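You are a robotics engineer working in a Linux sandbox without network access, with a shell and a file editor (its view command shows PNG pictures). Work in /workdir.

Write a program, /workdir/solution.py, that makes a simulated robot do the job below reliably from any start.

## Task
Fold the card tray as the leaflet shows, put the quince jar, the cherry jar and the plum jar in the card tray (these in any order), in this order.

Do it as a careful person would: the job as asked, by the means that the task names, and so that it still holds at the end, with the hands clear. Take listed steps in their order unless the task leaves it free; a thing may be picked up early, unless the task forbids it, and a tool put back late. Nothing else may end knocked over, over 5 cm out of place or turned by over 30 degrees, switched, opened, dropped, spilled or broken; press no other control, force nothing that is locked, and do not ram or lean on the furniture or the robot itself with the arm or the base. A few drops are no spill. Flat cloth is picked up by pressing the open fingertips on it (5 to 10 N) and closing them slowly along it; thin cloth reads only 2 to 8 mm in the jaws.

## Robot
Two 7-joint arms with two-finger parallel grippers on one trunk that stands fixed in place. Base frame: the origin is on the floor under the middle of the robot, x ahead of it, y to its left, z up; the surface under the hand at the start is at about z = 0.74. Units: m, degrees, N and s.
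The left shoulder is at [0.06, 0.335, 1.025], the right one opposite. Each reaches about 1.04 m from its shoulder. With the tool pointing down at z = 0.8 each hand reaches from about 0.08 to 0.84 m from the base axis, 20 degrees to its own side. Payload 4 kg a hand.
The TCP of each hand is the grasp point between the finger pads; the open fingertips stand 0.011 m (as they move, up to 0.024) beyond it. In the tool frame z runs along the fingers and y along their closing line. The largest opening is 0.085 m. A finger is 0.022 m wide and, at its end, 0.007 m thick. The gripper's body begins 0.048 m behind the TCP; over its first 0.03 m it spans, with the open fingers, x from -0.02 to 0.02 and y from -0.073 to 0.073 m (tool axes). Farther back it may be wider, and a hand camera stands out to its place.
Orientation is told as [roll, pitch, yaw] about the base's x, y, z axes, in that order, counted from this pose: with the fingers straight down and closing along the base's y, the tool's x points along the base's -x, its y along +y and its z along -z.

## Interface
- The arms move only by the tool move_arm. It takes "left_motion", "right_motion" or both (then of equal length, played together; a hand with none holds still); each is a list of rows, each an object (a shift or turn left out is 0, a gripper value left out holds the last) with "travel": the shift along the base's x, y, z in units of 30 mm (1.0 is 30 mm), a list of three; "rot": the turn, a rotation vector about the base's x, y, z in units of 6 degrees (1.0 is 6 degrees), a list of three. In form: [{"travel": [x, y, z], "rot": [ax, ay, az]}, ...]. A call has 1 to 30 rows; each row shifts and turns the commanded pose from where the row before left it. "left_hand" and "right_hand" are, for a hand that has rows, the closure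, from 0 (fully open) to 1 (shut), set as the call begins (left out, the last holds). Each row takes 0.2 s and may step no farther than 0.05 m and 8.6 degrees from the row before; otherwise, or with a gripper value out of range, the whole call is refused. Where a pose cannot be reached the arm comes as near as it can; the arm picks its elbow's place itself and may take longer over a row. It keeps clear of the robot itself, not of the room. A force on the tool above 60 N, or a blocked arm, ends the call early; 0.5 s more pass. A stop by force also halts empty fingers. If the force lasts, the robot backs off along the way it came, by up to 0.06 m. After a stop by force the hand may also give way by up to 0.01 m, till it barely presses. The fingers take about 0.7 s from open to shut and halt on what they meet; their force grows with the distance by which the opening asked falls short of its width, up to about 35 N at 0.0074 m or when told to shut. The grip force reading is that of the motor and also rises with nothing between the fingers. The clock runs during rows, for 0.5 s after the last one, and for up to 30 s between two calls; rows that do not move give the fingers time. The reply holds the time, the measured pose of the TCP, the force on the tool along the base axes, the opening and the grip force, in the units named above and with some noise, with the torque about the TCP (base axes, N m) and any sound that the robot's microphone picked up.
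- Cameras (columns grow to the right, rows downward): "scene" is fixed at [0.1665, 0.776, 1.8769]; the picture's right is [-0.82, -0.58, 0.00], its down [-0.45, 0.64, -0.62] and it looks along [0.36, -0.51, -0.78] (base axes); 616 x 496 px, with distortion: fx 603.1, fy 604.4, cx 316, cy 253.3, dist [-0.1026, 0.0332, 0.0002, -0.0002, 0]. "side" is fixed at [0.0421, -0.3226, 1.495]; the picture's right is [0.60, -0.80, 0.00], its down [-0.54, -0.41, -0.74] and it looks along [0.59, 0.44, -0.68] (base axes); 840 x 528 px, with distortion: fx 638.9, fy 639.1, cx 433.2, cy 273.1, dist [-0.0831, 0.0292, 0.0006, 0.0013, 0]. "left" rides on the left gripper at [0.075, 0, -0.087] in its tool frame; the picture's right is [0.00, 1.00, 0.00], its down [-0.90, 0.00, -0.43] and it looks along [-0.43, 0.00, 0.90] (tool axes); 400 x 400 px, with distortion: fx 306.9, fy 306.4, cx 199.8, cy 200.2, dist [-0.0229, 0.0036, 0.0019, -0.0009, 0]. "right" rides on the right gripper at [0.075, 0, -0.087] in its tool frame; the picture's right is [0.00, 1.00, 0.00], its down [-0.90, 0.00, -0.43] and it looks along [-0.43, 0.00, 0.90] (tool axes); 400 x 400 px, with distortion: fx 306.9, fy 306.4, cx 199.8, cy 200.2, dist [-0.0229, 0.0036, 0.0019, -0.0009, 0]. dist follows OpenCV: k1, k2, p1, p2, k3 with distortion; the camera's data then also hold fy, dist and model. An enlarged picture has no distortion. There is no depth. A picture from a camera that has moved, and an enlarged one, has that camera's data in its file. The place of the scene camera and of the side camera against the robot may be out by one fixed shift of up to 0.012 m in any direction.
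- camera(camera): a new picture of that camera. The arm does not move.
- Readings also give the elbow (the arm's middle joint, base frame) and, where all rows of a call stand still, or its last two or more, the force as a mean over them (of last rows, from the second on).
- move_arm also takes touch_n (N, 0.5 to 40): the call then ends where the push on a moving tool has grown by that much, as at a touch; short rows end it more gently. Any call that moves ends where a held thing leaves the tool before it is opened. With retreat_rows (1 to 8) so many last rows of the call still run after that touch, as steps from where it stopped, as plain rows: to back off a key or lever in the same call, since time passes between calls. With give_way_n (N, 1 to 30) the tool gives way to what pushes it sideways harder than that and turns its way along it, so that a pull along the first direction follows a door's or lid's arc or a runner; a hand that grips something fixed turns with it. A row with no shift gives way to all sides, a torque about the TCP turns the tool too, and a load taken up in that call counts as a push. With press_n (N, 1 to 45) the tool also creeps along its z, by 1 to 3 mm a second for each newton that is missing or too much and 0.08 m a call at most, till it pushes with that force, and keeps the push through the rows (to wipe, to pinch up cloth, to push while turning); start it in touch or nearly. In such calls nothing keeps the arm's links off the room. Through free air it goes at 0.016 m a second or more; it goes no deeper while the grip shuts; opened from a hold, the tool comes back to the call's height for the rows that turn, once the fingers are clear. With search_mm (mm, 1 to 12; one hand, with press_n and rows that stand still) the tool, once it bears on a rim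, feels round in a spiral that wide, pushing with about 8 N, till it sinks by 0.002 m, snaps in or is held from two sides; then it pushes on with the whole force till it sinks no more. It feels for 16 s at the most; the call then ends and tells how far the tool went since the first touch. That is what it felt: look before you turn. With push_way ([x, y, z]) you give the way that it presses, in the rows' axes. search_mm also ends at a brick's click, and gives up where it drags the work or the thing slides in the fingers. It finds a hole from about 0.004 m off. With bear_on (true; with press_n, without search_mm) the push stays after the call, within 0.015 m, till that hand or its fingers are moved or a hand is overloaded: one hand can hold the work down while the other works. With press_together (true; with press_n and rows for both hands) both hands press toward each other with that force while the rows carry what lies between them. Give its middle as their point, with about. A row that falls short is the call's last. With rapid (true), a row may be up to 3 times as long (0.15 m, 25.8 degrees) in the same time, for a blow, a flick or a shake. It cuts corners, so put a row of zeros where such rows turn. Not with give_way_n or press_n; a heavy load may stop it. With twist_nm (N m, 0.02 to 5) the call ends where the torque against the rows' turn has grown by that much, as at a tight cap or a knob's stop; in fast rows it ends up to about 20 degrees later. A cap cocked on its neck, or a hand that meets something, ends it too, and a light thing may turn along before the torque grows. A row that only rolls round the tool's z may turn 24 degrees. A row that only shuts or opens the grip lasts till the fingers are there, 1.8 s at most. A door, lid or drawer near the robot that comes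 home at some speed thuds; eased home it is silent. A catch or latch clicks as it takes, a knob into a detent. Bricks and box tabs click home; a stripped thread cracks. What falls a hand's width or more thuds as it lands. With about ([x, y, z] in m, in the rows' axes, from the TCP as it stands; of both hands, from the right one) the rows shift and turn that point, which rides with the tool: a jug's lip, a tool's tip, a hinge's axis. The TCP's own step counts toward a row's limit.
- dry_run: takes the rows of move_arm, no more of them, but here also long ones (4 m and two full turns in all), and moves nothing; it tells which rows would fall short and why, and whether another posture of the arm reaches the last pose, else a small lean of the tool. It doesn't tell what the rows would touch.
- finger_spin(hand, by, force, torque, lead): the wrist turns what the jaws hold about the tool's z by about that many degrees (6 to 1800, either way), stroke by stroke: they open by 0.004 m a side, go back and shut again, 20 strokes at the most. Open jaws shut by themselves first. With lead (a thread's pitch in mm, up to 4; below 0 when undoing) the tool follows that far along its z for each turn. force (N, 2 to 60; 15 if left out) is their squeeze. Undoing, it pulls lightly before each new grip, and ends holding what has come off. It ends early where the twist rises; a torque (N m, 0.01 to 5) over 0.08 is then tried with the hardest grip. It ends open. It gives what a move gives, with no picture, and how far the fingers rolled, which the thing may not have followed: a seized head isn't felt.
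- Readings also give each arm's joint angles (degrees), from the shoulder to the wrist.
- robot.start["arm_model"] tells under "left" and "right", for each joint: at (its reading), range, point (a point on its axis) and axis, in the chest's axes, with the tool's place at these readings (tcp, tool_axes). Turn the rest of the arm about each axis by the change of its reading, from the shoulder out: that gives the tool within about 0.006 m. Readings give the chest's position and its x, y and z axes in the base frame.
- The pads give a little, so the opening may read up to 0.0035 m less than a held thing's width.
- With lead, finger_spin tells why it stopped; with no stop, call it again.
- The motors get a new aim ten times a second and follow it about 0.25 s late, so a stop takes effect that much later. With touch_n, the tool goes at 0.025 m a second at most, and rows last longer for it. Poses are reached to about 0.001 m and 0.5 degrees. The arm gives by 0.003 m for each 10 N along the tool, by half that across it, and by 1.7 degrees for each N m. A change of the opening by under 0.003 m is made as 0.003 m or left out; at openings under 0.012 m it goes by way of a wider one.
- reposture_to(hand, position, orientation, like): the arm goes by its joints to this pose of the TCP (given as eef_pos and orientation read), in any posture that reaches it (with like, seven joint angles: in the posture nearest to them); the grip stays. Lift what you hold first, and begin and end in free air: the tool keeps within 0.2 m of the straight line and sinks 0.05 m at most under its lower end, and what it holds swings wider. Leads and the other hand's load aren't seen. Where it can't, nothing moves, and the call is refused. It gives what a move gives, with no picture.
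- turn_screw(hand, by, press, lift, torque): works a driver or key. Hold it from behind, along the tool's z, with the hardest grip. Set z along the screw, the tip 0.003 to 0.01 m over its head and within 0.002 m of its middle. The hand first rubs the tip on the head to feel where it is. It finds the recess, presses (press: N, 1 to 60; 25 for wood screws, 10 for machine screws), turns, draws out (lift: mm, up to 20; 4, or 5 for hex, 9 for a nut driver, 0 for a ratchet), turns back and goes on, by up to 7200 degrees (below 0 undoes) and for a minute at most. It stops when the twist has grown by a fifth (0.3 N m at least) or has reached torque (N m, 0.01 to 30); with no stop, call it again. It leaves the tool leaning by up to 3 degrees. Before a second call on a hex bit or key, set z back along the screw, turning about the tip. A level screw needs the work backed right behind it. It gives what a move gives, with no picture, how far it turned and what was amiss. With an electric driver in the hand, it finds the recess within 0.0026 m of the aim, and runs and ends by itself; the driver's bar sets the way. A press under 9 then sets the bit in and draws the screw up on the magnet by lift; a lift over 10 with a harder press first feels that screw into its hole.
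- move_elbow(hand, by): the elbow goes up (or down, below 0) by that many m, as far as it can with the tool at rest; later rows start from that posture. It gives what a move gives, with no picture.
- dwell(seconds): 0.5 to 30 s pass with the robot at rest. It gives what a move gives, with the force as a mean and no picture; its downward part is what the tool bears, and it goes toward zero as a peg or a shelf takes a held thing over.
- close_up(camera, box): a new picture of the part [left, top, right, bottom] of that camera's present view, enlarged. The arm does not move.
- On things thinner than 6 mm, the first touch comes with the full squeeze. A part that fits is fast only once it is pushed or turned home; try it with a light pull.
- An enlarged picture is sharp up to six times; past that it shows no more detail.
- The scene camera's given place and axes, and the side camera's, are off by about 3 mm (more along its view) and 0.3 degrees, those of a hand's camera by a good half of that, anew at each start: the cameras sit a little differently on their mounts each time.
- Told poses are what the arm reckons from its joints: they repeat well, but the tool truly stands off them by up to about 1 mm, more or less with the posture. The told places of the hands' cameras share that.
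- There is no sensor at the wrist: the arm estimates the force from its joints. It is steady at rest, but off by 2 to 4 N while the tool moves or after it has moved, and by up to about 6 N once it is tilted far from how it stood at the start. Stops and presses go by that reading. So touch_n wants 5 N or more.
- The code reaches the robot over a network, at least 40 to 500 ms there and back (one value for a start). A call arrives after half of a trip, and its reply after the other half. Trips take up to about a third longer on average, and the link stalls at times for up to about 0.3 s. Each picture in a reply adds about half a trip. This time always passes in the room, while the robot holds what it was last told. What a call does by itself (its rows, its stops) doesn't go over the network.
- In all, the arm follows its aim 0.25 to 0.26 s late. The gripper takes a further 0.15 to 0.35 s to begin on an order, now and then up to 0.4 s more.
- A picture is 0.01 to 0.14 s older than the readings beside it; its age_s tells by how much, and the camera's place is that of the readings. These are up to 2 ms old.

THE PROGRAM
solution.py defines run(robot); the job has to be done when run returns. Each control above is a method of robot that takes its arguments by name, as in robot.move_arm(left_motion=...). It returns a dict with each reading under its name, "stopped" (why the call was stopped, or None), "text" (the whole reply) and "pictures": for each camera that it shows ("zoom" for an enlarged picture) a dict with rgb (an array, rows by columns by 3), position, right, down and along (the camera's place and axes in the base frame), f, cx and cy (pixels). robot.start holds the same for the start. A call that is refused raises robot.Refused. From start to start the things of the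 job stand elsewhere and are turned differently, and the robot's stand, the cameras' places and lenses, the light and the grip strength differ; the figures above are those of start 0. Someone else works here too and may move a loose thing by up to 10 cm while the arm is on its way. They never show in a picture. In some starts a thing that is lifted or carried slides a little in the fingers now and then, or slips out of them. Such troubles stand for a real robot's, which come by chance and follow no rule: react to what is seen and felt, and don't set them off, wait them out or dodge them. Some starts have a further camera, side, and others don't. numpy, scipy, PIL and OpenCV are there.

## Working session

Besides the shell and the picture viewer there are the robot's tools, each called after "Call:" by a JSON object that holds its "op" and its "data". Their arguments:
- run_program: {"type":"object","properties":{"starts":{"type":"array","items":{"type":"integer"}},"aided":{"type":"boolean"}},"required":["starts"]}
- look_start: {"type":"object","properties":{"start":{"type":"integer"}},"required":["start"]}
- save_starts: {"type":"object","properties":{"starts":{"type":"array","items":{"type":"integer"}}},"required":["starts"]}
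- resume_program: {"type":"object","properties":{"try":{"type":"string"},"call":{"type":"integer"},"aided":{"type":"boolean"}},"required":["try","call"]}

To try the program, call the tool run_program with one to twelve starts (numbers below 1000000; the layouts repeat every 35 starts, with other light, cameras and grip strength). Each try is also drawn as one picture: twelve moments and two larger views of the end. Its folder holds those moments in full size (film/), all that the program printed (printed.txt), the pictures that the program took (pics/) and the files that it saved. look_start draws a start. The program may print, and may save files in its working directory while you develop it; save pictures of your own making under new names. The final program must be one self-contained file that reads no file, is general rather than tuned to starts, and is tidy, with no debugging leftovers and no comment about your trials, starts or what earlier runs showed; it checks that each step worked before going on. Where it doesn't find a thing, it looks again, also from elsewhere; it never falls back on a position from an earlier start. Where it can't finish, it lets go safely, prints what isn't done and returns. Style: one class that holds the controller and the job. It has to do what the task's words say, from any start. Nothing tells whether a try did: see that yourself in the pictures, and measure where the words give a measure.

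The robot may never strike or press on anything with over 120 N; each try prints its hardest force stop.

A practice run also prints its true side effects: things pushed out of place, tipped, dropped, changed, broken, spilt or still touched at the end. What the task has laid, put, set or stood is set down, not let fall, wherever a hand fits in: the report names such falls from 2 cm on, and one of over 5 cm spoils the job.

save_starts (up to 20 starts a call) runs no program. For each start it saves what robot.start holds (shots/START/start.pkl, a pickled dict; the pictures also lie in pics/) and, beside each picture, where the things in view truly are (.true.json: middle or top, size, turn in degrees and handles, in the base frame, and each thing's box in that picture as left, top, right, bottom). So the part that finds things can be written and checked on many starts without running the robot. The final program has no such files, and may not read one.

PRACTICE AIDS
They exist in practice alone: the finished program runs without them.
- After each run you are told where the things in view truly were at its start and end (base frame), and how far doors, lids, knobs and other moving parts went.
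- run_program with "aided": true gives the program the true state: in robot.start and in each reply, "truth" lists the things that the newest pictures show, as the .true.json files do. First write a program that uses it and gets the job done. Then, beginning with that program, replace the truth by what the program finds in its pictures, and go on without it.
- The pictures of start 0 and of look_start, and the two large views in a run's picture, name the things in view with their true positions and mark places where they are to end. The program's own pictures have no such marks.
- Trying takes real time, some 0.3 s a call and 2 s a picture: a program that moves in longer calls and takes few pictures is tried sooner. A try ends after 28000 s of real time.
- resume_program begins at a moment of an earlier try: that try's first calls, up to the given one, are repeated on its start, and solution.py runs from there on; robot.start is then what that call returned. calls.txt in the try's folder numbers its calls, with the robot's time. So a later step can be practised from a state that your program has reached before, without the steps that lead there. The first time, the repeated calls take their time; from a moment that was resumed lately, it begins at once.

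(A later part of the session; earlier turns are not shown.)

Call:
{"op": "run_program", "data": {"starts": [63,64,65,66,67,68,69], "aided": true}}

```text
start 63: the program ran to its end; ended at 766 s after 389 calls; force stops 0; side effects: none; picture: runs/080_start63/film.png
truly, at the start (base frame, m): card tray middle [0.559, 0.042, 0.741], turned 119.0 degrees; quince jar middle [0.584, 0.355, 0.776], turned 27.0 degrees; card tray inside top [0.555, 0.04, 0.743], turned 119.0 degrees; cherry jar middle [0.469, -0.196, 0.776], turned -147.0 degrees; plum jar middle [0.608, -0.315, 0.776], turned 161.0 degrees; card tray right outer wall middle [0.483, 0.178, 0.741], turned to 0.0 degrees (shut 90.0, open 0.0); card tray right wall top middle [0.466, 0.208, 0.741], turned to 0.0 degrees (shut 90.0, open 0.0); card tray right front ear middle [0.57, 0.22, 0.741], turned to 0.0 degrees (shut 90.0, open 0.0); card tray right inner wall middle [0.45, 0.238, 0.741], turned to 0.0 degrees (shut 90.0, open 0.0); card tray right back ear middle [0.401, 0.126, 0.741], turned to 0.0 degrees (shut 90.0, open 0.0); card tray front wall middle [0.644, 0.09, 0.741], turned to 0.0 degrees (shut 90.0, open 0.0); card tray back wall middle [0.473, -0.005, 0.741], turned to 0.0 degrees (shut 90.0, open 0.0); card tray left back ear middle [0.547, -0.136, 0.741], turned to 0.0 degrees (shut 90.0, open 0.0); card tray left wall top middle [0.651, -0.124, 0.741], turned to 0.0 degrees (shut 90.0, open 0.0); card tray left inner wall middle [0.667, -0.154, 0.741], turned to 0.0 degrees (shut 90.0, open 0.0); card tray left outer wall middle [0.634, -0.093, 0.741], turned to 0.0 degrees (shut 90.0, open 0.0)
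truly, at the end (base frame, m): card tray middle [0.472, 0.071, 0.741], turned 92.0 degrees; quince jar middle [0.473, 0.141, 0.779], turned 59.0 degrees; card tray inside top [0.468, 0.071, 0.743], turned 92.0 degrees; cherry jar middle [0.475, 0.001, 0.779], turned -174.0 degrees; plum jar middle [0.474, 0.072, 0.779], turned 134.0 degrees; card tray left wall top middle [0.476, -0.049, 0.804], turned to 93.0 degrees (shut 90.0, open 0.0); card tray right wall top middle [0.469, 0.191, 0.804], turned to 93.7 degrees (shut 90.0, open 0.0); card tray left back ear middle [0.439, -0.05, 0.772], turned to 89.6 degrees (shut 90.0, open 0.0); card tray right back ear middle [0.432, 0.19, 0.772], turned to 89.6 degrees (shut 90.0, open 0.0); card tray left outer wall middle [0.476, -0.052, 0.773], turned to 89.6 degrees (shut 90.0, open 0.0); card tray right outer wall middle [0.469, 0.195, 0.773], turned to 89.6 degrees (shut 90.0, open 0.0); card tray left inner wall middle [0.476, -0.045, 0.773], turned to 86.3 degrees (shut 90.0, open 0.0); card tray right inner wall middle [0.469, 0.188, 0.773], turned to 85.6 degrees (shut 90.0, open 0.0); card tray left front ear middle [0.513, -0.048, 0.772], turned to 89.6 degrees (shut 90.0, open 0.0); card tray right front ear middle [0.506, 0.192, 0.772], turned to 89.6 degrees (shut 90.0, open 0.0); card tray back wall middle [0.405, 0.069, 0.773], turned to 89.4 degrees (shut 90.0, open 0.0)
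truly, parts that move: card tray right outer wall turns from 90 (shut) to 0 (open) degrees: 0 at the start, 0 to 91.6 on the way, 89.6 at the end; card tray right wall top turns from 90 (shut) to 0 (open) degrees: 0 at the start, -0.6 to 98.7 on the way, 93.7 at the end; card tray right front ear turns from 90 (shut) to 0 (open) degrees: 0 at the start, -1.1 to 129.7 on the way, 89.6 at the end; card tray right inner wall turns from 90 (shut) to 0 (open) degrees: 0 at the start, 0 to 109 on the way, 85.6 at the end; card tray right back ear turns from 90 (shut) to 0 (open) degrees: 0 at the start, -0.2 to 129.8 on the way, 89.6 at the end; card tray front wall turns from 90 (shut) to 0 (open) degrees: 0 at the start, 0 to 134.8 on the way, 89.3 at the end; card tray back wall turns from 90 (shut) to 0 (open) degrees: 0 at the start, 0 to 134 on the way, 89.4 at the end; card tray left back ear turns from 90 (shut) to 0 (open) degrees: 0 at the start, -0.2 to 130.1 on the way, 89.6 at the end

start 64: the program ran to its end; ended at 778 s after 379 calls; force stops 0; side effects: none; picture: runs/080_start64/film.png
truly, at the start (base frame, m): card tray middle [0.548, -0.05, 0.741], turned 75.0 degrees; quince jar middle [0.458, 0.337, 0.776], turned -176.0 degrees; card tray inside top [0.544, -0.048, 0.743], turned 75.0 degrees; cherry jar middle [0.457, -0.359, 0.776], turned -1.0 degrees; plum jar middle [0.55, -0.45, 0.776], turned 48.0 degrees; card tray right back ear middle [0.494, 0.12, 0.741], turned to 0.0 degrees (shut 90.0, open 0.0); card tray right wall top middle [0.598, 0.134, 0.741], turned to 0.0 degrees (shut 90.0, open 0.0); card tray right outer wall middle [0.589, 0.1, 0.741], turned to 0.0 degrees (shut 90.0, open 0.0); card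 tray right inner wall middle [0.607, 0.167, 0.741], turned to 0.0 degrees (shut 90.0, open 0.0); card tray left inner wall middle [0.489, -0.266, 0.741], turned to 0.0 degrees (shut 90.0, open 0.0); card tray right front ear middle [0.681, 0.07, 0.741], turned to 0.0 degrees (shut 90.0, open 0.0); card tray back wall middle [0.453, -0.024, 0.741], turned to 0.0 degrees (shut 90.0, open 0.0); card tray left wall top middle [0.498, -0.233, 0.741], turned to 0.0 degrees (shut 90.0, open 0.0); card tray left outer wall middle [0.507, -0.199, 0.741], turned to 0.0 degrees (shut 90.0, open 0.0); card tray left front ear middle [0.602, -0.22, 0.741], turned to 0.0 degrees (shut 90.0, open 0.0); card tray left back ear middle [0.415, -0.169, 0.741], turned to 0.0 degrees (shut 90.0, open 0.0)
truly, at the end (base frame, m): card tray middle [0.471, 0.07, 0.741], turned 89.0 degrees; quince jar middle [0.474, 0.139, 0.779], turned -147.0 degrees; card tray inside top [0.467, 0.07, 0.743], turned 89.0 degrees; cherry jar middle [0.472, 0.068, 0.779], turned -32.0 degrees; plum jar middle [0.47, -0.002, 0.779], turned 17.0 degrees; card tray left wall top middle [0.468, -0.051, 0.804], turned to 90.8 degrees (shut 90.0, open 0.0); card tray right wall top middle [0.473, 0.19, 0.804], turned to 94.8 degrees (shut 90.0, open 0.0); card tray left back ear middle [0.431, -0.05, 0.772], turned to 89.6 degrees (shut 90.0, open 0.0); card tray left outer wall middle [0.468, -0.054, 0.773], turned to 89.6 degrees (shut 90.0, open 0.0); card tray right back ear middle [0.436, 0.191, 0.772], turned to 89.6 degrees (shut 90.0, open 0.0); card tray right outer wall middle [0.473, 0.193, 0.773], turned to 89.6 degrees (shut 90.0, open 0.0); card tray left inner wall middle [0.468, -0.047, 0.773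], turned to 88.5 degrees (shut 90.0, open 0.0); card tray right inner wall middle [0.473, 0.186, 0.773], turned to 84.6 degrees (shut 90.0, open 0.0); card tray left front ear middle [0.505, -0.051, 0.772], turned to 89.6 degrees (shut 90.0, open 0.0); card tray right front ear middle [0.51, 0.189, 0.772], turned to 89.6 degrees (shut 90.0, open 0.0); card tray back wall middle [0.404, 0.071, 0.773], turned to 89.4 degrees (shut 90.0, open 0.0)
truly, parts that move: card tray right back ear turns from 90 (shut) to 0 (open) degrees: 0 at the start, 0 to 128.5 on the way, 89.6 at the end; card tray right wall top turns from 90 (shut) to 0 (open) degrees: 0 at the start, 0 to 99.4 on the way, 94.8 at the end; card tray right outer wall turns from 90 (shut) to 0 (open) degrees: 0 at the start, 0 to 91.6 on the way, 89.6 at the end; card tray right inner wall turns from 90 (shut) to 0 (open) degrees: 0 at the start, 0 to 99.2 on the way, 84.6 at the end; card tray left inner wall turns from 90 (shut) to 0 (open) degrees: 0 at the start, 0 to 99 on the way, 88.5 at the end; card tray right front ear turns from 90 (shut) to 0 (open) degrees: 0 at the start, -0.4 to 130.3 on the way, 89.6 at the end; card tray back wall turns from 90 (shut) to 0 (open) degrees: 0 at the start, 0 to 133.1 on the way, 89.4 at the end; card tray left wall top turns from 90 (shut) to 0 (open) degrees: 0 at the start, -0.5 to 99.1 on the way, 90.8 at the end

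start 65: the program ran to its end; ended at 819 s after 397 calls; force stops 0; side effects: none; picture: runs/080_start65/film.png
truly, at the start (base frame, m): card tray middle [0.471, 0.098, 0.741], turned -119.0 degrees; quince jar middle [0.584, 0.428, 0.776], turned -76.0 degrees; card tray inside top [0.475, 0.096, 0.743], turned -119.0 degrees; cherry jar middle [0.404, -0.224, 0.776], turned 38.0 degrees; plum jar middle [0.603, -0.192, 0.776], turned -4.0 degrees; card tray left inner wall middle [0.581, 0.293, 0.741], turned to 0.0 degrees (shut 90.0, open 0.0); card tray left wall top middle [0.564, 0.264, 0.741], turned to 0.0 degrees (shut 90.0, open 0.0); card tray left front ear middle [0.46, 0.276, 0.741], turned to 0.0 degrees (shut 90.0, open 0.0); card tray left outer wall middle [0.547, 0.233, 0.741], turned to 0.0 degrees (shut 90.0, open 0.0); card tray left back ear middle [0.629, 0.181, 0.741], turned to 0.0 degrees (shut 90.0, open 0.0); card tray right back ear middle [0.482, -0.08, 0.741], turned to 0.0 degrees (shut 90.0, open 0.0); card tray right inner wall middle [0.361, -0.097, 0.741], turned to 0.0 degrees (shut 90.0, open 0.0); card tray right wall top middle [0.378, -0.067, 0.741], turned to 0.0 degrees (shut 90.0, open 0.0); card tray right outer wall middle [0.395, -0.037, 0.741], turned to 0.0 degrees (shut 90.0, open 0.0); leaflet middle [0.822, 0.172, 0.873], turned -110.0 degrees; card tray front wall middle [0.386, 0.146, 0.741], turned to 0.0 degrees (shut 90.0, open 0.0)
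truly, at the end (base frame, m): card tray middle [0.428, 0.067, 0.741], turned -92.0 degrees; quince jar middle [0.434, 0.136, 0.779], turned -51.0 degrees; card tray inside top [0.432, 0.067, 0.743], turned -92.0 degrees; cherry jar middle [0.426, -0.005, 0.779], turned 6.0 degrees; plum jar middle [0.429, 0.065, 0.779], turned -36.0 degrees; card tray left wall top middle [0.433, 0.187, 0.804], turned to 93.9 degrees (shut 90.0, open 0.0); card tray right wall top middle [0.423, -0.053, 0.804], turned to 92.3 degrees (shut 90.0, open 0.0); card tray left front ear middle [0.396, 0.188, 0.772], turned to 89.6 degrees (shut 90.0, open 0.0); card tray right front ear middle [0.386, -0.052, 0.772], turned to 89.6 degrees (shut 90.0, open 0.0); card tray left outer wall middle [0.433, 0.19, 0.773], turned to 89.6 degrees (shut 90.0, open 0.0); card tray right outer wall middle [0.422, -0.057, 0.773], turned to 89.6 degrees (shut 90.0, open 0.0); card tray right inner wall middle [0.423, -0.05, 0.773], turned to 87.1 degrees (shut 90.0, open 0.0); card tray left inner wall middle [0.433, 0.183, 0.773], turned to 85.5 degrees (shut 90.0, open 0.0); card tray left back ear middle [0.47, 0.185, 0.772], turned to 89.6 degrees (shut 90.0, open 0.0); card tray right back ear middle [0.46, -0.055, 0.772], turned to 89.6 degrees (shut 90.0, open 0.0); card tray front wall middle [0.361, 0.07, 0.773], turned to 89.4 degrees (shut 90.0, open 0.0)
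truly, parts that move: card tray left inner wall turns from 90 (shut) to 0 (open) degrees: 0 at the start, 0 to 109.6 on the way, 85.5 at the end; card tray left wall top turns from 90 (shut) to 0 (open) degrees: 0 at the start, -0.4 to 99 on the way, 93.9 at the end; card tray left front ear turns from 90 (shut) to 0 (open) degrees: 0 at the start, -0.1 to 130.4 on the way, 89.6 at the end; card tray left outer wall turns from 90 (shut) to 0 (open) degrees: 0 at the start, 0 to 91.6 on the way, 89.6 at the end; card tray left back ear turns from 90 (shut) to 0 (open) degrees: 0 at the start, -0.7 to 131.8 on the way, 89.6 at the end; card tray right back ear turns from 90 (shut) to 0 (open) degrees: 0 at the start, -0.7 to 129.9 on the way, 89.6 at the end; card tray right inner wall turns from 90 (shut) to 0 (open) degrees: 0 at the start, 0 to 110.1 on the way, 87.1 at the end; card tray right wall top turns from 90 (shut) to 0 (open) degrees: 0 at the start, -0.3 to 99.3 on the way, 92.3 at the end

start 66: the program ran to its end; ended at 922 s after 398 calls; force stops 0; side effects: none; picture: runs/080_start66/film.png
truly, at the start (base frame, m): card tray middle [0.604, 0.078, 0.741], turned -104.0 degrees; quince jar middle [0.441, 0.361, 0.776], turned 149.0 degrees; card tray inside top [0.608, 0.077, 0.743], turned -104.0 degrees; cherry jar middle [0.473, -0.253, 0.776], turned -178.0 degrees; plum jar middle [0.562, -0.347, 0.776], turned 177.0 degrees; card tray left front ear middle [0.547, 0.247, 0.741], turned to 0.0 degrees (shut 90.0, open 0.0); card tray right inner wall middle [0.55, -0.14, 0.741], turned to 0.0 degrees (shut 90.0, open 0.0); card tray front wall middle [0.509, 0.102, 0.741], turned to 0.0 degrees (shut 90.0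, open 0.0); card tray right wall top middle [0.558, -0.106, 0.741], turned to 0.0 degrees (shut 90.0, open 0.0); card tray right outer wall middle [0.566, -0.073, 0.741], turned to 0.0 degrees (shut 90.0, open 0.0); card tray left outer wall middle [0.642, 0.228, 0.741], turned to 0.0 degrees (shut 90.0, open 0.0); card tray right front ear middle [0.474, -0.044, 0.741], turned to 0.0 degrees (shut 90.0, open 0.0); card tray left wall top middle [0.65, 0.262, 0.741], turned to 0.0 degrees (shut 90.0, open 0.0); card tray left inner wall middle [0.659, 0.295, 0.741], turned to 0.0 degrees (shut 90.0, open 0.0); card tray right back ear middle [0.661, -0.091, 0.741], turned to 0.0 degrees (shut 90.0, open 0.0); card tray left back ear middle [0.734, 0.2, 0.741], turned to 0.0 degrees (shut 90.0, open 0.0)
truly, at the end (base frame, m): card tray middle [0.421, 0.072, 0.741], turned -92.0 degrees; quince jar middle [0.425, 0.143, 0.779], turned 178.0 degrees; card tray inside top [0.425, 0.072, 0.743], turned -92.0 degrees; cherry jar middle [0.425, 0.074, 0.779], turned 151.0 degrees; plum jar middle [0.421, 0.0, 0.779], turned 145.0 degrees; card tray right wall top middle [0.417, -0.048, 0.804], turned to 92.4 degrees (shut 90.0, open 0.0); card tray left wall top middle [0.424, 0.192, 0.804], turned to 94.8 degrees (shut 90.0, open 0.0); card tray right front ear middle [0.38, -0.047, 0.772], turned to 89.6 degrees (shut 90.0, open 0.0); card tray left front ear middle [0.387, 0.194, 0.772], turned to 89.6 degrees (shut 90.0, open 0.0); card tray right outer wall middle [0.417, -0.051, 0.773], turned to 89.6 degrees (shut 90.0, open 0.0); card tray left outer wall middle [0.424, 0.196, 0.773], turned to 89.6 degrees (shut 90.0, open 0.0); card tray right inner wall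 middle [0.417, -0.044, 0.773], turned to 86.9 degrees (shut 90.0, open 0.0); card tray left inner wall middle [0.424, 0.189, 0.773], turned to 84.6 degrees (shut 90.0, open 0.0); card tray right back ear middle [0.454, -0.049, 0.772], turned to 89.6 degrees (shut 90.0, open 0.0); card tray left back ear middle [0.461, 0.191, 0.772], turned to 89.6 degrees (shut 90.0, open 0.0); card tray front wall middle [0.354, 0.074, 0.773], turned to 89.3 degrees (shut 90.0, open 0.0)
truly, parts that move: card tray left front ear turns from 90 (shut) to 0 (open) degrees: 0 at the start, -0.1 to 129.5 on the way, 89.6 at the end; card tray right inner wall turns from 90 (shut) to 0 (open) degrees: 0 at the start, 0 to 103.7 on the way, 86.9 at the end; card tray front wall turns from 90 (shut) to 0 (open) degrees: 0 at the start, 0 to 134.1 on the way, 89.3 at the end; card tray right wall top turns from 90 (shut) to 0 (open) degrees: 0 at the start, -0.3 to 99.5 on the way, 92.4 at the end; card tray right outer wall turns from 90 (shut) to 0 (open) degrees: 0 at the start, 0 to 91.8 on the way, 89.6 at the end; card tray left outer wall turns from 90 (shut) to 0 (open) degrees: 0 at the start, 0 to 92.3 on the way, 89.6 at the end; card tray right front ear turns from 90 (shut) to 0 (open) degrees: 0 at the start, -0.1 to 130 on the way, 89.6 at the end; card tray left wall top turns from 90 (shut) to 0 (open) degrees: 0 at the start, 0 to 99.3 on the way, 94.8 at the end

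start 67: the program ran to its end; ended at 917 s after 423 calls; force stops 0; side effects: none; picture: runs/080_start67/film.png
truly, at the start (base frame, m): card tray middle [0.598, -0.019, 0.741], turned -80.0 degrees; quince jar middle [0.537, 0.407, 0.776], turned -72.0 degrees; card tray inside top [0.602, -0.018, 0.743], turned -80.0 degrees; cherry jar middle [0.55, -0.39, 0.776], turned -69.0 degrees; plum jar middle [0.447, -0.497, 0.776], turned 161.0 degrees; card tray left outer wall middle [0.57, 0.134, 0.741], turned to 0.0 degrees (shut 90.0, open 0.0); card tray left wall top middle [0.564, 0.168, 0.741], turned to 0.0 degrees (shut 90.0, open 0.0); card tray left front ear middle [0.476, 0.112, 0.741], turned to 0.0 degrees (shut 90.0, open 0.0); card tray left inner wall middle [0.558, 0.202, 0.741], turned to 0.0 degrees (shut 90.0, open 0.0); card tray left back ear middle [0.667, 0.146, 0.741], turned to 0.0 degrees (shut 90.0, open 0.0); card tray front wall middle [0.502, -0.036, 0.741], turned to 0.0 degrees (shut 90.0, open 0.0); card tray back wall middle [0.695, -0.001, 0.741], turned to 0.0 degrees (shut 90.0, open 0.0); card tray right front ear middle [0.53, -0.183, 0.741], turned to 0.0 degrees (shut 90.0, open 0.0); card tray right inner wall middle [0.638, -0.239, 0.741], turned to 0.0 degrees (shut 90.0, open 0.0); card tray right wall top middle [0.632, -0.205, 0.741], turned to 0.0 degrees (shut 90.0, open 0.0); card tray right outer wall middle [0.626, -0.171, 0.741], turned to 0.0 degrees (shut 90.0, open 0.0)
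truly, at the end (base frame, m): card tray middle [0.474, 0.071, 0.741], turned -89.0 degrees; quince jar middle [0.476, 0.14, 0.779], turned -44.0 degrees; card tray inside top [0.478, 0.071, 0.743], turned -89.0 degrees; cherry jar middle [0.476, 0.073, 0.779], turned -98.0 degrees; plum jar middle [0.478, 0.001, 0.779], turned 133.0 degrees; card tray right wall top middle [0.476, -0.05, 0.804], turned to 94.7 degrees (shut 90.0, open 0.0); card tray left wall top middle [0.472, 0.191, 0.804], turned to 93.8 degrees (shut 90.0, open 0.0); card tray right front ear middle [0.439, -0.05, 0.772], turned to 89.6 degrees (shut 90.0, open 0.0); card tray left front ear middle [0.436, 0.19, 0.772], turned to 89.6 degrees (shut 90.0, open 0.0); card tray right outer wall middle [0.476, -0.053, 0.773], turned to 89.6 degrees (shut 90.0, open 0.0); card tray left outer wall middle [0.472, 0.194, 0.773], turned to 89.6 degrees (shut 90.0, open 0.0); card tray right inner wall middle [0.475, -0.046, 0.773], turned to 84.6 degrees (shut 90.0, open 0.0); card tray left inner wall middle [0.473, 0.187, 0.773], turned to 85.6 degrees (shut 90.0, open 0.0); card tray right back ear middle [0.512, -0.049, 0.772], turned to 89.6 degrees (shut 90.0, open 0.0); card tray left back ear middle [0.509, 0.191, 0.772], turned to 89.6 degrees (shut 90.0, open 0.0); card tray front wall middle [0.407, 0.07, 0.773], turned to 89.4 degrees (shut 90.0, open 0.0)
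truly, parts that move: card tray left outer wall turns from 90 (shut) to 0 (open) degrees: 0 at the start, 0 to 91.5 on the way, 89.6 at the end; card tray left wall top turns from 90 (shut) to 0 (open) degrees: 0 at the start, 0 to 98.3 on the way, 93.8 at the end; card tray left front ear turns from 90 (shut) to 0 (open) degrees: 0 at the start, -1.5 to 130.2 on the way, 89.6 at the end; card tray left inner wall turns from 90 (shut) to 0 (open) degrees: 0 at the start, 0 to 109.9 on the way, 85.6 at the end; card tray left back ear turns from 90 (shut) to 0 (open) degrees: 0 at the start, -0.3 to 130.3 on the way, 89.6 at the end; card tray front wall turns from 90 (shut) to 0 (open) degrees: 0 at the start, 0 to 135 on the way, 89.4 at the end; card tray back wall turns from 90 (shut) to 0 (open) degrees: 0 at the start, 0 to 134.2 on the way, 89.6 at the end; card tray right front ear turns from 90 (shut) to 0 (open) degrees: 0 at the start, -1.5 to 129 on the way, 89.6 at the end

start 68: the program ran to its end; ended at 1004 s after 462 calls; force stops 1, the hardest at 63 N; side effects: none; picture: runs/080_start68/film.png
truly, at the start (base frame, m): card tray middle [0.496, -0.053, 0.741], turned 76.0 degrees; quince jar middle [0.463, 0.364, 0.776], turned 145.0 degrees; card tray inside top [0.492, -0.052, 0.743], turned 76.0 degrees; cherry jar middle [0.573, -0.446, 0.776], turned -119.0 degrees; plum jar middle [0.594, -0.331, 0.776], turned -144.0 degrees; card tray right wall top middle [0.542, 0.131, 0.741], turned to 0.0 degrees (shut 90.0, open 0.0); card tray right outer wall middle [0.533, 0.097, 0.741], turned to 0.0 degrees (shut 90.0, open 0.0); card tray right inner wall middle [0.55, 0.164, 0.741], turned to 0.0 degrees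 (shut 90.0, open 0.0); card tray right back ear middle [0.438, 0.116, 0.741], turned to 0.0 degrees (shut 90.0, open 0.0); card tray right front ear middle [0.626, 0.069, 0.741], turned to 0.0 degrees (shut 90.0, open 0.0); card tray left inner wall middle [0.441, -0.271, 0.741], turned to 0.0 degrees (shut 90.0, open 0.0); card tray left wall top middle [0.45, -0.237, 0.741], turned to 0.0 degrees (shut 90.0, open 0.0); card tray left front ear middle [0.553, -0.222, 0.741], turned to 0.0 degrees (shut 90.0, open 0.0); card tray left outer wall middle [0.458, -0.204, 0.741], turned to 0.0 degrees (shut 90.0, open 0.0); card tray back wall middle [0.4, -0.029, 0.741], turned to 0.0 degrees (shut 90.0, open 0.0); card tray front wall middle [0.591, -0.077, 0.741], turned to 0.0 degrees (shut 90.0, open 0.0)
truly, at the end (base frame, m): card tray middle [0.471, 0.064, 0.741], turned 89.0 degrees; quince jar middle [0.473, 0.133, 0.779], turned 167.0 degrees; card tray inside top [0.467, 0.064, 0.743], turned 89.0 degrees; cherry jar middle [0.473, -0.007, 0.779], turned -150.0 degrees; plum jar middle [0.47, 0.062, 0.779], turned -174.0 degrees; card tray left wall top middle [0.469, -0.056, 0.804], turned to 92.6 degrees (shut 90.0, open 0.0); card tray right wall top middle [0.472, 0.184, 0.804], turned to 94.8 degrees (shut 90.0, open 0.0); card tray left back ear middle [0.432, -0.056, 0.772], turned to 89.6 degrees (shut 90.0, open 0.0); card tray right back ear middle [0.435, 0.185, 0.772], turned to 89.6 degrees (shut 90.0, open 0.0); card tray left outer wall middle [0.469, -0.059, 0.773], turned to 89.6 degrees (shut 90.0, open 0.0); card tray right outer wall middle [0.472, 0.188, 0.773], turned to 89.6 degrees (shut 90.0, open 0.0); card tray left inner wall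 middle [0.469, -0.052, 0.773], turned to 86.7 degrees (shut 90.0, open 0.0); card tray right inner wall middle [0.472, 0.18, 0.773], turned to 84.6 degrees (shut 90.0, open 0.0); card tray left front ear middle [0.506, -0.056, 0.772], turned to 89.6 degrees (shut 90.0, open 0.0); card tray right front ear middle [0.509, 0.184, 0.772], turned to 89.6 degrees (shut 90.0, open 0.0); card tray back wall middle [0.404, 0.065, 0.773], turned to 89.3 degrees (shut 90.0, open 0.0)
truly, parts that move: card tray right wall top turns from 90 (shut) to 0 (open) degrees: 0 at the start, 0 to 99.2 on the way, 94.8 at the end; card tray right outer wall turns from 90 (shut) to 0 (open) degrees: 0 at the start, 0 to 91.5 on the way, 89.6 at the end; card tray right inner wall turns from 90 (shut) to 0 (open) degrees: 0 at the start, 0 to 98.9 on the way, 84.6 at the end; card tray right back ear turns from 90 (shut) to 0 (open) degrees: 0 at the start, 0 to 128.8 on the way, 89.6 at the end; card tray right front ear turns from 90 (shut) to 0 (open) degrees: 0 at the start, -0.5 to 130.5 on the way, 89.6 at the end; card tray left inner wall turns from 90 (shut) to 0 (open) degrees: 0 at the start, 0 to 109.8 on the way, 86.7 at the end; card tray left wall top turns from 90 (shut) to 0 (open) degrees: 0 at the start, 0 to 99.2 on the way, 92.6 at the end; card tray left front ear turns from 90 (shut) to 0 (open) degrees: 0 at the start, -0.5 to 130.8 on the way, 89.6 at the end
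Could not raise the left end wall a move was stopped: stopped in row 4 (left hand): the force on the tool passed its limit at 63 N (the readings are from after the stop); the commanded pose is now the measured one

start 69: the program ran to its end; ended at 878 s after 399 calls; force stops 0; side effects: none; picture: runs/080_start69/film.png
truly, at the start (base frame, m): card tray middle [0.531, -0.076, 0.741], turned 120.0 degrees; quince jar middle [0.645, 0.267, 0.776], turned 61.0 degrees; card tray inside top [0.527, -0.078, 0.743], turned 120.0 degrees; cherry jar middle [0.47, -0.332, 0.776], turned 147.0 degrees; plum jar middle [0.638, -0.367, 0.776], turned -13.0 degrees; card tray right front ear middle [0.541, 0.102, 0.741], turned to 0.0 degrees (shut 90.0, open 0.0); card tray left back ear middle [0.52, -0.254, 0.741], turned to 0.0 degrees (shut 90.0, open 0.0); card tray right wall top middle [0.437, 0.09, 0.741], turned to 0.0 degrees (shut 90.0, open 0.0); card tray right inner wall middle [0.42, 0.119, 0.741], turned to 0.0 degrees (shut 90.0, open 0.0); card tray right outer wall middle [0.454, 0.059, 0.741], turned to 0.0 degrees (shut 90.0, open 0.0); card tray left inner wall middle [0.641, -0.271, 0.741], turned to 0.0 degrees (shut 90.0, open 0.0); card tray left wall top middle [0.624, -0.241, 0.741], turned to 0.0 degrees (shut 90.0, open 0.0); card tray left outer wall middle [0.607, -0.211, 0.741], turned to 0.0 degrees (shut 90.0, open 0.0); card tray front wall middle [0.616, -0.027, 0.741], turned to 0.0 degrees (shut 90.0, open 0.0); card tray right back ear middle [0.373, 0.007, 0.741], turned to 0.0 degrees (shut 90.0, open 0.0); card tray back wall middle [0.445, -0.124, 0.741], turned to 0.0 degrees (shut 90.0, open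 0.0)
truly, at the end (base frame, m): card tray middle [0.473, 0.073, 0.741], turned 90.0 degrees; quince jar middle [0.473, 0.144, 0.779], turned 92.0 degrees; card tray inside top [0.469, 0.073, 0.743], turned 90.0 degrees; cherry jar middle [0.476, 0.074, 0.779], turned 118.0 degrees; plum jar middle [0.477, 0.0, 0.779], turned -43.0 degrees; card tray left wall top middle [0.474, -0.047, 0.804], turned to 94.3 degrees (shut 90.0, open 0.0); card tray right wall top middle [0.473, 0.193, 0.804], turned to 93.8 degrees (shut 90.0, open 0.0); card tray left back ear middle [0.437, -0.047, 0.772], turned to 89.6 degrees (shut 90.0, open 0.0); card tray left outer wall middle [0.474, -0.051, 0.773], turned to 89.6 degrees (shut 90.0, open 0.0); card tray right back ear middle [0.436, 0.193, 0.772], turned to 89.6 degrees (shut 90.0, open 0.0); card tray right outer wall middle [0.473, 0.197, 0.773], turned to 89.6 degrees (shut 90.0, open 0.0); card tray left inner wall middle [0.474, -0.043, 0.773], turned to 85.1 degrees (shut 90.0, open 0.0); card tray right inner wall middle [0.473, 0.189, 0.773], turned to 85.5 degrees (shut 90.0, open 0.0); card tray left front ear middle [0.511, -0.047, 0.772], turned to 89.6 degrees (shut 90.0, open 0.0); card tray right front ear middle [0.51, 0.193, 0.772], turned to 89.6 degrees (shut 90.0, open 0.0); card tray back wall middle [0.406, 0.073, 0.773], turned to 89.4 degrees (shut 90.0, open 0.0)
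truly, parts that move: card tray right front ear turns from 90 (shut) to 0 (open) degrees: 0 at the start, -0.1 to 130.7 on the way, 89.6 at the end; card tray left back ear turns from 90 (shut) to 0 (open) degrees: 0 at the start, 0 to 129.1 on the way, 89.6 at the end; card tray right wall top turns from 90 (shut) to 0 (open) degrees: 0 at the start, -0.2 to 98.8 on the way, 93.8 at the end; card tray right inner wall turns from 90 (shut) to 0 (open) degrees: 0 at the start, 0 to 108.8 on the way, 85.5 at the end; card tray right outer wall turns from 90 (shut) to 0 (open) degrees: 0 at the start, 0 to 90.8 on the way, 89.6 at the end; card tray left inner wall turns from 90 (shut) to 0 (open) degrees: 0 at the start, 0 to 101.4 on the way, 85.1 at the end; card tray left wall top turns from 90 (shut) to 0 (open) degrees: 0 at the start, 0 to 99.5 on the way, 94.3 at the end; card tray left outer wall turns from 90 (shut) to 0 (open) degrees: 0 at the start, 0 to 92.7 on the way, 89.6 at the end
```

```bash
cd /workdir; for s in 63 64 65 66 67 68 69; do echo == $s; grep -E "^(FAIL|MOVED|JARERR)|FIT False" runs/080_start$s/log.txt | cut -c1-200; done; n=$(grep -n "^FAIL" runs/080_start68/log.txt | head -1 | cut -d: -f1); sed -n "$((n-22)),$((n+45))p" runs/080_start68/log.txt | cut -c1-210
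```

```text
== 63
== 64
== 65
JARERR 1 cherry [ 399.7 -222.1] [ 404. -224.   36.]
JARERR 1 cherry [ 518.  -257.6] [ 523. -260.   36.]
JARERR 1 plum [ 600.2 -188.7] [ 603. -192.   36.]
JARERR 1 plum [ 598.2 -189.1] [ 603. -192.   36.]
JARERR 1 plum [ 644.7 -193.7] [ 650. -197.   36.]
MOVED 355 quince jar [0.584, 0.428, 0.776] [0.529, 0.442, 0.776] -76.0 -78.0
== 66
== 67
JARERR 1 cherry [479.9  71.3] [476.  73.  39.]
JARERR 1 plum [ 450.2 -493.4] [ 447. -497.   36.]
== 68
MOVED 227 quince jar [0.561, 0.386, 0.776] [0.501, 0.423, 0.776] 145.0 136.0
FAIL 237 raise the left end wall a move was stopped: stopped in row 4 (left hand): the force on the tool passed its limit at 63 N (the readings are from after the stop); the commanded pose is now the 
== 69
JARERR 1 cherry [479.3  76.7] [476.  74.  39.]
FIT True mis0.0036 0.6s [472.3  65.7  -0.7] err(1.3,-0.3,0.3) NW=72 FW=73 LNE=75 LFE=77 RNE=73 RFE=75 RO=48 RI=28/26
STEP 216 t=488/956 raise the left end wall edge 349.0 q[560.6 386.6] c[ 572.8 -446.4] p[ 594.5 -330.5]
[217] rise L(0,36.4,28.9) F(-2,4,0)  NW=72 FW=73 LNE=74 LFE=75 RNE=74 RFE=75 RO=48 RT=2 RI=26? |-1,0,1 a-0 
[218] rise L(0,36.8,150.7) F(0,1,2)  NW=72 FW=73 LNE=74 LFE=75 RNE=74 RFE=75 RO=48 RT=2 RI=26 |-1,0,1 a-0 
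[219] stand_by L(-40,220.9,169.5) F(1,0,-1)  NW=72 FW=73? LNE=74 LFE=75 RNE=74 RFE=75 RO=48 RT=2 RI=26 |-1,0,1 a-0 
[220] hold R(-0,-34.9,91.3) F(-0,0,2)  NW=72 FW=73 LNE=74 LFE=75 RNE=74 RFE=75 RO=48 RT=2 RI=26 |-1,0,1 a-0 
[221] hold R(-0,-35.1,12.6) F(0,-0,2)  NW=72 FW=73 LNE=74 LFE=75 RNE=74 RFE=75 RO=48 RT=2 RI=26 |-1,0,1 a-0 
[222] hold R(-0,-35.4,1.1) F(-0,2,27)  NW=72 FW=73 LNE=74 LFE=75 RNE=74 RFE=75 RO=48 RT=2 RI=26 |-1,0,1 a-0 
[223] look L(1,140.6,220.3) F(0,1,0)  NW=72 FW=73 LNE=74 LFE=75 RNE=74 RFE=75 RO=48 RT=2 RI=26 |-1,0,1 a-0 
[225] look L(-69,180.8,271.0) F(1,2,-0)  NW=72 FW=73 LNE=74 LFE=75 RNE=74 RFE=75 RO=48 RT=2 RI=26 |-1,0,1 a-0 
FIT True mis0.0015 0.2s [472.2  66.2  -0.6] err(1.2,0.2,0.4) NW=72 FW=73 LNE=75 LFE=77 RNE=73 RFE=75 RO=48 RI=28/26
MOVED 227 quince jar [0.561, 0.386, 0.776] [0.501, 0.423, 0.776] 145.0 136.0
[227] curl_flap L(34,273.2,10.2) F(0,1,1)  NW=72 FW=73 LNE=74? LFE=75 RNE=74 RFE=75 RO=48 RT=2 RI=26 |-1,-0,1 a-0 
[228] curl_flap L(33,261.8,-1.4) F(-0,11,1)  NW=72 FW=73 LNE=74? LFE=75 RNE=74 RFE=75 RO=48 RT=2 RI=26 |-1,-0,1 a-0 
[229] curl_flap L(33,229.1,55.8) F(-2,9,6)  NW=72 FW=73 LNE=74 LFE=75 RNE=74 RFE=75 LT=12 LI=49 RO=48 RT=2 RI=26? |-1,-0,1 a-0 
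[230] curl_flap L(35,271.4,44.1) F(1,0,-1)  NW=72 FW=73 LNE=74? LFE=75 RNE=74 RFE=75 LI=22 RO=48 RT=2 RI=26 |-1,-0,1 a-0 
[231] rise L(35,271.3,150.2) F(-0,0,1)  NW=72 FW=73 LNE=74 LFE=75 RNE=74 RFE=75 LI=22 RO=48 RT=2 RI=26 |-1,-0,1 a-0 
[232] look L(-0,140.5,219.8) F(-1,2,-0)  NW=72 FW=73 LNE=74 LFE=75 RNE=74 RFE=75 LI=22? RO=48 RT=2 RI=26 |-1,-0,1 a-0 
[234] look L(-70,180.2,269.8) F(1,1,1)  NW=72 FW=73 LNE=74 LFE=75 RNE=74 RFE=75 LI=22? RO=48 RT=2 RI=26 |-1,-0,1 a-0 
FIT True mis0.0008 0.4s [472.6  66.2  -0.6] err(1.6,0.2,0.4) NW=72 FW=74 LNE=75 LFE=76 RNE=73 RFE=75 LI=23 RO=48 RI=28/26
[236] get_behind_flap L(1,270.8,43.2) F(-5,-1,28)  NW=72 FW=73 LNE=74 LFE=75? RNE=74 RFE=75 LI=22 RO=48 RT=2 RI=26 |-2,-0,1 a-0 
[237] get_behind_flap L(5,271.2,39.6) F(1,1,4)  NW=72 FW=73 LNE=74? LFE=75 RNE=74 RFE=75 LI=22 RO=48 RT=2 RI=26 |-1,-0,1 a-0 row 4 (left hand): the force on the tool passed its limit at 63 N (the readings are f
FAIL 237 raise the left end wall a move was stopped: stopped in row 4 (left hand): the force on the tool passed its limit at 63 N (the readings are from after the stop); the commanded pose is now the measured o
[238] rise L(4,271.8,150.1) F(1,3,1)  NW=72 FW=73 LNE=74 LFE=75 RNE=74 RFE=75 LI=22 RO=48 RT=2 RI=26 |-1,-0,1 a-0  stops so far: 1, the hardest at 63 N
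[239] stand_by L(-41,220.1,169.5) F(1,3,-0)  NW=72 FW=73 LNE=74 LFE=75 RNE=74 RFE=75 LI=22 RO=48 RT=2 RI=26 |-1,-0,1 a-0  stops so far: 1, the hardest at 63 N
[240] rise R(-1,-35.5,27.4) F(0,1,0)  NW=72 FW=73 LNE=74 LFE=75 RNE=74 RFE=75 LI=22 RO=48 RT=2 RI=26 |-1,-0,1 a-0  stops so far: 1, the hardest at 63 N
[241] rise R(-1,-35.0,148.3) F(1,1,1)  NW=72 FW=73 LNE=74 LFE=75 RNE=74 RFE=75 LI=22 RO=48 RT=2 RI=26 |-1,-0,1 a-0  stops so far: 1, the hardest at 63 N
[242] stand_by R(-41,-219.7,169.3) F(1,1,2)  NW=72 FW=73? LNE=74 LFE=75 RNE=74 RFE=75 LI=22 RO=48 RT=2 RI=26 |-1,-0,1 a-0  stops so far: 1, the hardest at 63 N
STEP 242 t=547/1061 look the table over edge 349.0 q[500.6 423.8] c[ 572.8 -446.4] p[ 594.5 -330.5]
[243] rise R(-40,-220.5,239.0) F(-0,-1,1)  NW=72 FW=73? LNE=74 LFE=75 RNE=74 RFE=75 LI=22 RO=48 RT=2 RI=26 |-1,-0,1 a-0  stops so far: 1, the hardest at 63 N
[245] rise L(-41,220.5,239.8) F(-0,0,-0)  NW=72 FW=73 LNE=74 LFE=75 RNE=74? RFE=75 LI=22 RO=48 RT=2 RI=26 |-1,-0,1 a-0  stops so far: 1, the hardest at 63 N
[247] survey L(-84,102.5,319.9) F(0,2,2) R(-80,-237.0,319.9) F(1,-2,0)  NW=72 FW=73? LNE=74 LFE=75 RNE=74 RFE=75 LI=22 RO=48 RT=2 RI=26 |-1,-0,1 a-0  stops so far: 1, the hardest at 63 N
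[250] survey L(116,104.9,320.3) F(1,0,1) R(121,-235.3,320.4) F(-1,0,-1)  NW=72? FW=73 LNE=74 LFE=75 RNE=74 RFE=75 LI=22 RO=48 RT=2 RI=26 |-1,-0,1 a-0  stops so far: 1, the hardest at 63 N
[253] survey L(114,344.0,320.6) F(-0,1,2) R(123,-474.6,319.7) F(-0,0,1)  NW=72? FW=73? LNE=74 LFE=75 RNE=74? RFE=75? LI=22 RO=48? RT=2 RI=26 |-1,-0,1 a-0  stops so far: 1, the hardest at 63 N
FIT True mis0.0022 9.9s [472.8  66.5  -0.8] err(0.8,0.5,0.2) NW=72 FW=74 LNE=75 LFE=76 RNE=72 RFE=74 LO=-2 LT=4/0 LI=19/22 RO=47 RT=2 RI=28
STEP 255 t=566/1098 move the quince jar aside edge 349.0 q[502.3 424.6] c[ 574.3 -446.7] p[ 595.5 -331.6]
[256] stand_by R(-39,-221.5,170.1) F(1,0,0)  NW=72 FW=73 LNE=74 LFE=75 RNE=74 RFE=75 LI=22 RO=48 RT=2 RI=26 |-1,-1,1 a-0  stops so far: 1, the hardest at 63 N
[257] near_jar L(25,358.3,126.4) F(-1,1,-1) w85  NW=72 FW=73? LNE=74 LFE=75 RNE=74 RFE=75 LI=22 RO=48 RT=2 RI=26 |-1,-1,1 a-0  stops so far: 1, the hardest at 63 N
[259] near_jar L(24,357.9,86.3) F(-0,-1,1) w85  NW=72 FW=73? LNE=74 LFE=75 RNE=74 RFE=75 LI=22 RO=48 RT=2 RI=26 |-1,-1,1 a-0  stops so far: 1, the hardest at 63 N
[261] near_jar L(23,358.2,36.5) F(1,1,1) w85  NW=72 FW=73? LNE=74 LFE=75 RNE=74 RFE=75 LI=22 RO=48 RT=2 RI=26 |-1,-1,1 a-0  stops so far: 1, the hardest at 63 N
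[263] grip L(23,358.3,28.5) F(2,1,1) w54  NW=72 FW=73? LNE=74 LFE=75 RNE=74 RFE=75 LI=22 RO=48 RT=2 RI=26 |-1,-1,1 a-0  stops so far: 1, the hardest at 63 N
[264] shift_jar L(41,429.8,49.8) F(2,0,-1) w54  NW=72 FW=73 LNE=74? LFE=75 RNE=74 RFE=75 LI=22 RO=48 RT=2 RI=26 |-1,-1,1 a-0 qz21t0  stops so far: 1, the hardest at 63 N
[265] set_down L(42,429.9,28.6) F(-1,1,0) w54  NW=72 FW=73 LNE=74? LFE=75 RNE=74 RFE=75 LI=22 RO=48 RT=2 RI=26 |-1,-1,1 a-0 row 8 (left hand): touch stops so far: 1, the hardest at 63 N
[266] let_go L(42,429.8,37.3) F(-0,1,0) w85  NW=72 FW=73 LNE=74? LFE=75 RNE=74 RFE=75 LI=22 RO=48 RT=2 RI=26 |-1,-1,1 a-0  stops so far: 1, the hardest at 63 N
[267] let_go L(41,429.4,96.9) F(1,-0,-0) w85  NW=72 FW=73 LNE=74? LFE=75 RNE=74 RFE=75 LI=22 RO=48 RT=2 RI=26 |-1,-1,1 a-0  stops so far: 1, the hardest at 63 N
[268] rise L(41,429.5,162.5) F(1,1,1) w85  NW=72 FW=73 LNE=74? LFE=75 RNE=74 RFE=75 LI=22 RO=48 RT=2 RI=26 |-1,-1,1 a-0  stops so far: 1, the hardest at 63 N
STEP 269 t=601/1152 raise the left end wall edge 349.0 q[520.6 495.9] c[ 574.3 -446.7] p[ 595.5 -331.6]
[270] stand_by L(-41,219.7,170.1) F(-0,1,0)  NW=72 FW=73? LNE=74 LFE=75 RNE=74 RFE=75 LI=22 RO=48 RT=2 RI=26 |-1,-1,1 a-0  stops so far: 1, the hardest at 63 N
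[271] hold R(0,-34.6,91.3) F(0,1,2)  NW=72 FW=73 LNE=74 LFE=75 RNE=74 RFE=75 LI=22 RO=48 RT=2 RI=26 |-1,-1,1 a-0  stops so far: 1, the hardest at 63 N
[272] hold R(-1,-33.8,12.0) F(1,1,2)  NW=72 FW=73 LNE=74 LFE=75 RNE=74 RFE=75 LI=22 RO=48 RT=2 RI=26 |-1,-1,1 a-0  stops so far: 1, the hardest at 63 N
[273] hold R(-1,-34.3,1.3) F(-0,3,28)  NW=72 FW=73 LNE=74 LFE=75 RNE=74 RFE=75 LI=22 RO=48 RT=2 RI=26 |-1,-1,1 a-0  stops so far: 1, the hardest at 63 N
[274] look L(-2,139.9,219.6) F(-1,1,0)  NW=72 FW=73 LNE=74 LFE=75 RNE=74 RFE=75 LI=22? RO=48 RT=2 RI=26 |-1,-1,1 a-0  stops so far: 1, the hardest at 63 N
[276] look L(-72,179.5,270.7) F(1,0,0)  NW=72 FW=73 LNE=74 LFE=75 RNE=74 RFE=75 LI=22? RO=48 RT=2 RI=26 |-1,-1,1 a-0  stops so far: 1, the hardest at 63 N
FIT True mis0.0018 0.4s [473.1  67.   -0.7] err(1.1,1.0,0.3) NW=72 FW=73 LNE=75 LFE=77 RNE=72 RFE=74 LO=-2 LT=4/0 LI=21 RO=47 RT=2 RI=28
[278] get_behind_flap L(-0,270.5,31.3) F(1,3,2)  NW=72 FW=73 LNE=74 LFE=75? RNE=74 RFE=75 LI=22 RO=48 RT=2 RI=26 |-1,-1,1 a-0  stops so far: 1, the hardest at 63 N
[279] get_behind_flap L(-1,240.3,7.4) F(1,4,2)  NW=72 FW=73 LNE=74 LFE=75 RNE=74 RFE=75 LO=2 LT=4 LI=26 RO=48 RT=2 RI=26? |-1,-1,1 a-0  stops so far: 1, the hardest at 63 N
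[280] raise_flap L(-0,86.2,92.8) F(1,3,3)  NW=72 FW=72 LNE=94 LFE=94 RNE=74 RFE=75 LO=92 LT=13 LI=45 RO=48 RT=2 RI=26? |-1,-1,1 a-0  stops so far: 1, the hardest at 63 N
[281] raise_flap L(-0,86.2,92.8) F(1,3,3)  NW=72 FW=72 LNE=94 LFE=94 RNE=74 RFE=75 LO=92 LT=13 LI=45 RO=48 RT=2 RI=26? |-1,-1,1 a-0  stops so far: 1, the hardest at 63 N
[282] raise_flap L(-1,215.5,83.8) F(2,1,2)  NW=72 FW=72 LNE=74 LFE=75 RNE=74 RFE=75 LO=49 LT=3 LI=24 RO=48 RT=2 RI=26? |-1,-1,1 a-0  stops so far: 1, the hardest at 63 N
[283] rise L(0,215.5,150.4) F(2,2,2)  NW=72 FW=72 LNE=74? LFE=75 RNE=74 RFE=75 LO=49 LT=3 LI=24 RO=48 RT=2 RI=26 |-1,-1,1 a-0  stops so far: 1, the hardest at 63 N
[284] look L(-0,140.5,219.7) F(-1,1,0)  NW=72 FW=72 LNE=74 LFE=75 RNE=74 RFE=75 LO=49 LT=3? LI=24 RO=48 RT=2 RI=26 |-1,-1,1 a-0  stops so far: 1, the hardest at 63 N
[286] look L(-71,181.0,270.9) F(3,-0,2)  NW=72 FW=72 LNE=74 LFE=75 RNE=74 RFE=75 LO=49 LT=3 LI=24? RO=48 RT=2 RI=26 |-1,-1,1 a-0  stops so far: 1, the hardest at 63 N
FIT True mis0.0022 1.2s [473.3  67.   -0.6] err(1.3,1.0,0.4) NW=71 FW=73 LNE=75 LFE=77 RNE=72 RFE=74 LO=49 LT=4 LI=23 RO=47 RT=2 RI=28
STEP 287 t=646/1255 roll and lock the left end edge 349.0 q[520.6 495.9] c[ 574.3 -446.7] p[ 595.5 -331.6]
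[288] stand_by L(-40,220.0,170.0) F(-1,1,1)  NW=72 FW=72 LNE=74 LFE=75 RNE=74 RFE=75 LO=49? LT=3 LI=24 RO=48 RT=2 RI=26 |-1,-1,1 a-0  stops so far: 1, the hardest at 63 N
[289] rise R(-1,-34.4,29.4) F(-0,1,1)  NW=72 FW=72 LNE=74 LFE=75 RNE=74 RFE=75 LO=49? LT=3 LI=24 RO=48 RT=2 RI=26 |-1,-1,1 a-0  stops so far: 1, the hardest at 63 N
[290] rise R(-1,-34.5,149.9) F(1,0,1)  NW=72 FW=72 LNE=74 LFE=75? RNE=74 RFE=75 LO=49 LT=3 LI=24 RO=48 RT=2 RI=26 |-1,-1,1 a-0  stops so far: 1, the hardest at 63 N
[291] look R(0,-139.8,220.3) F(1,0,0)  NW=72? FW=72 LNE=74 LFE=75 RNE=74 RFE=75 LO=49 LT=3 LI=24 RO=48 RT=2 RI=26 |-1,-1,1 a-0  stops so far: 1, the hardest at 63 N
```

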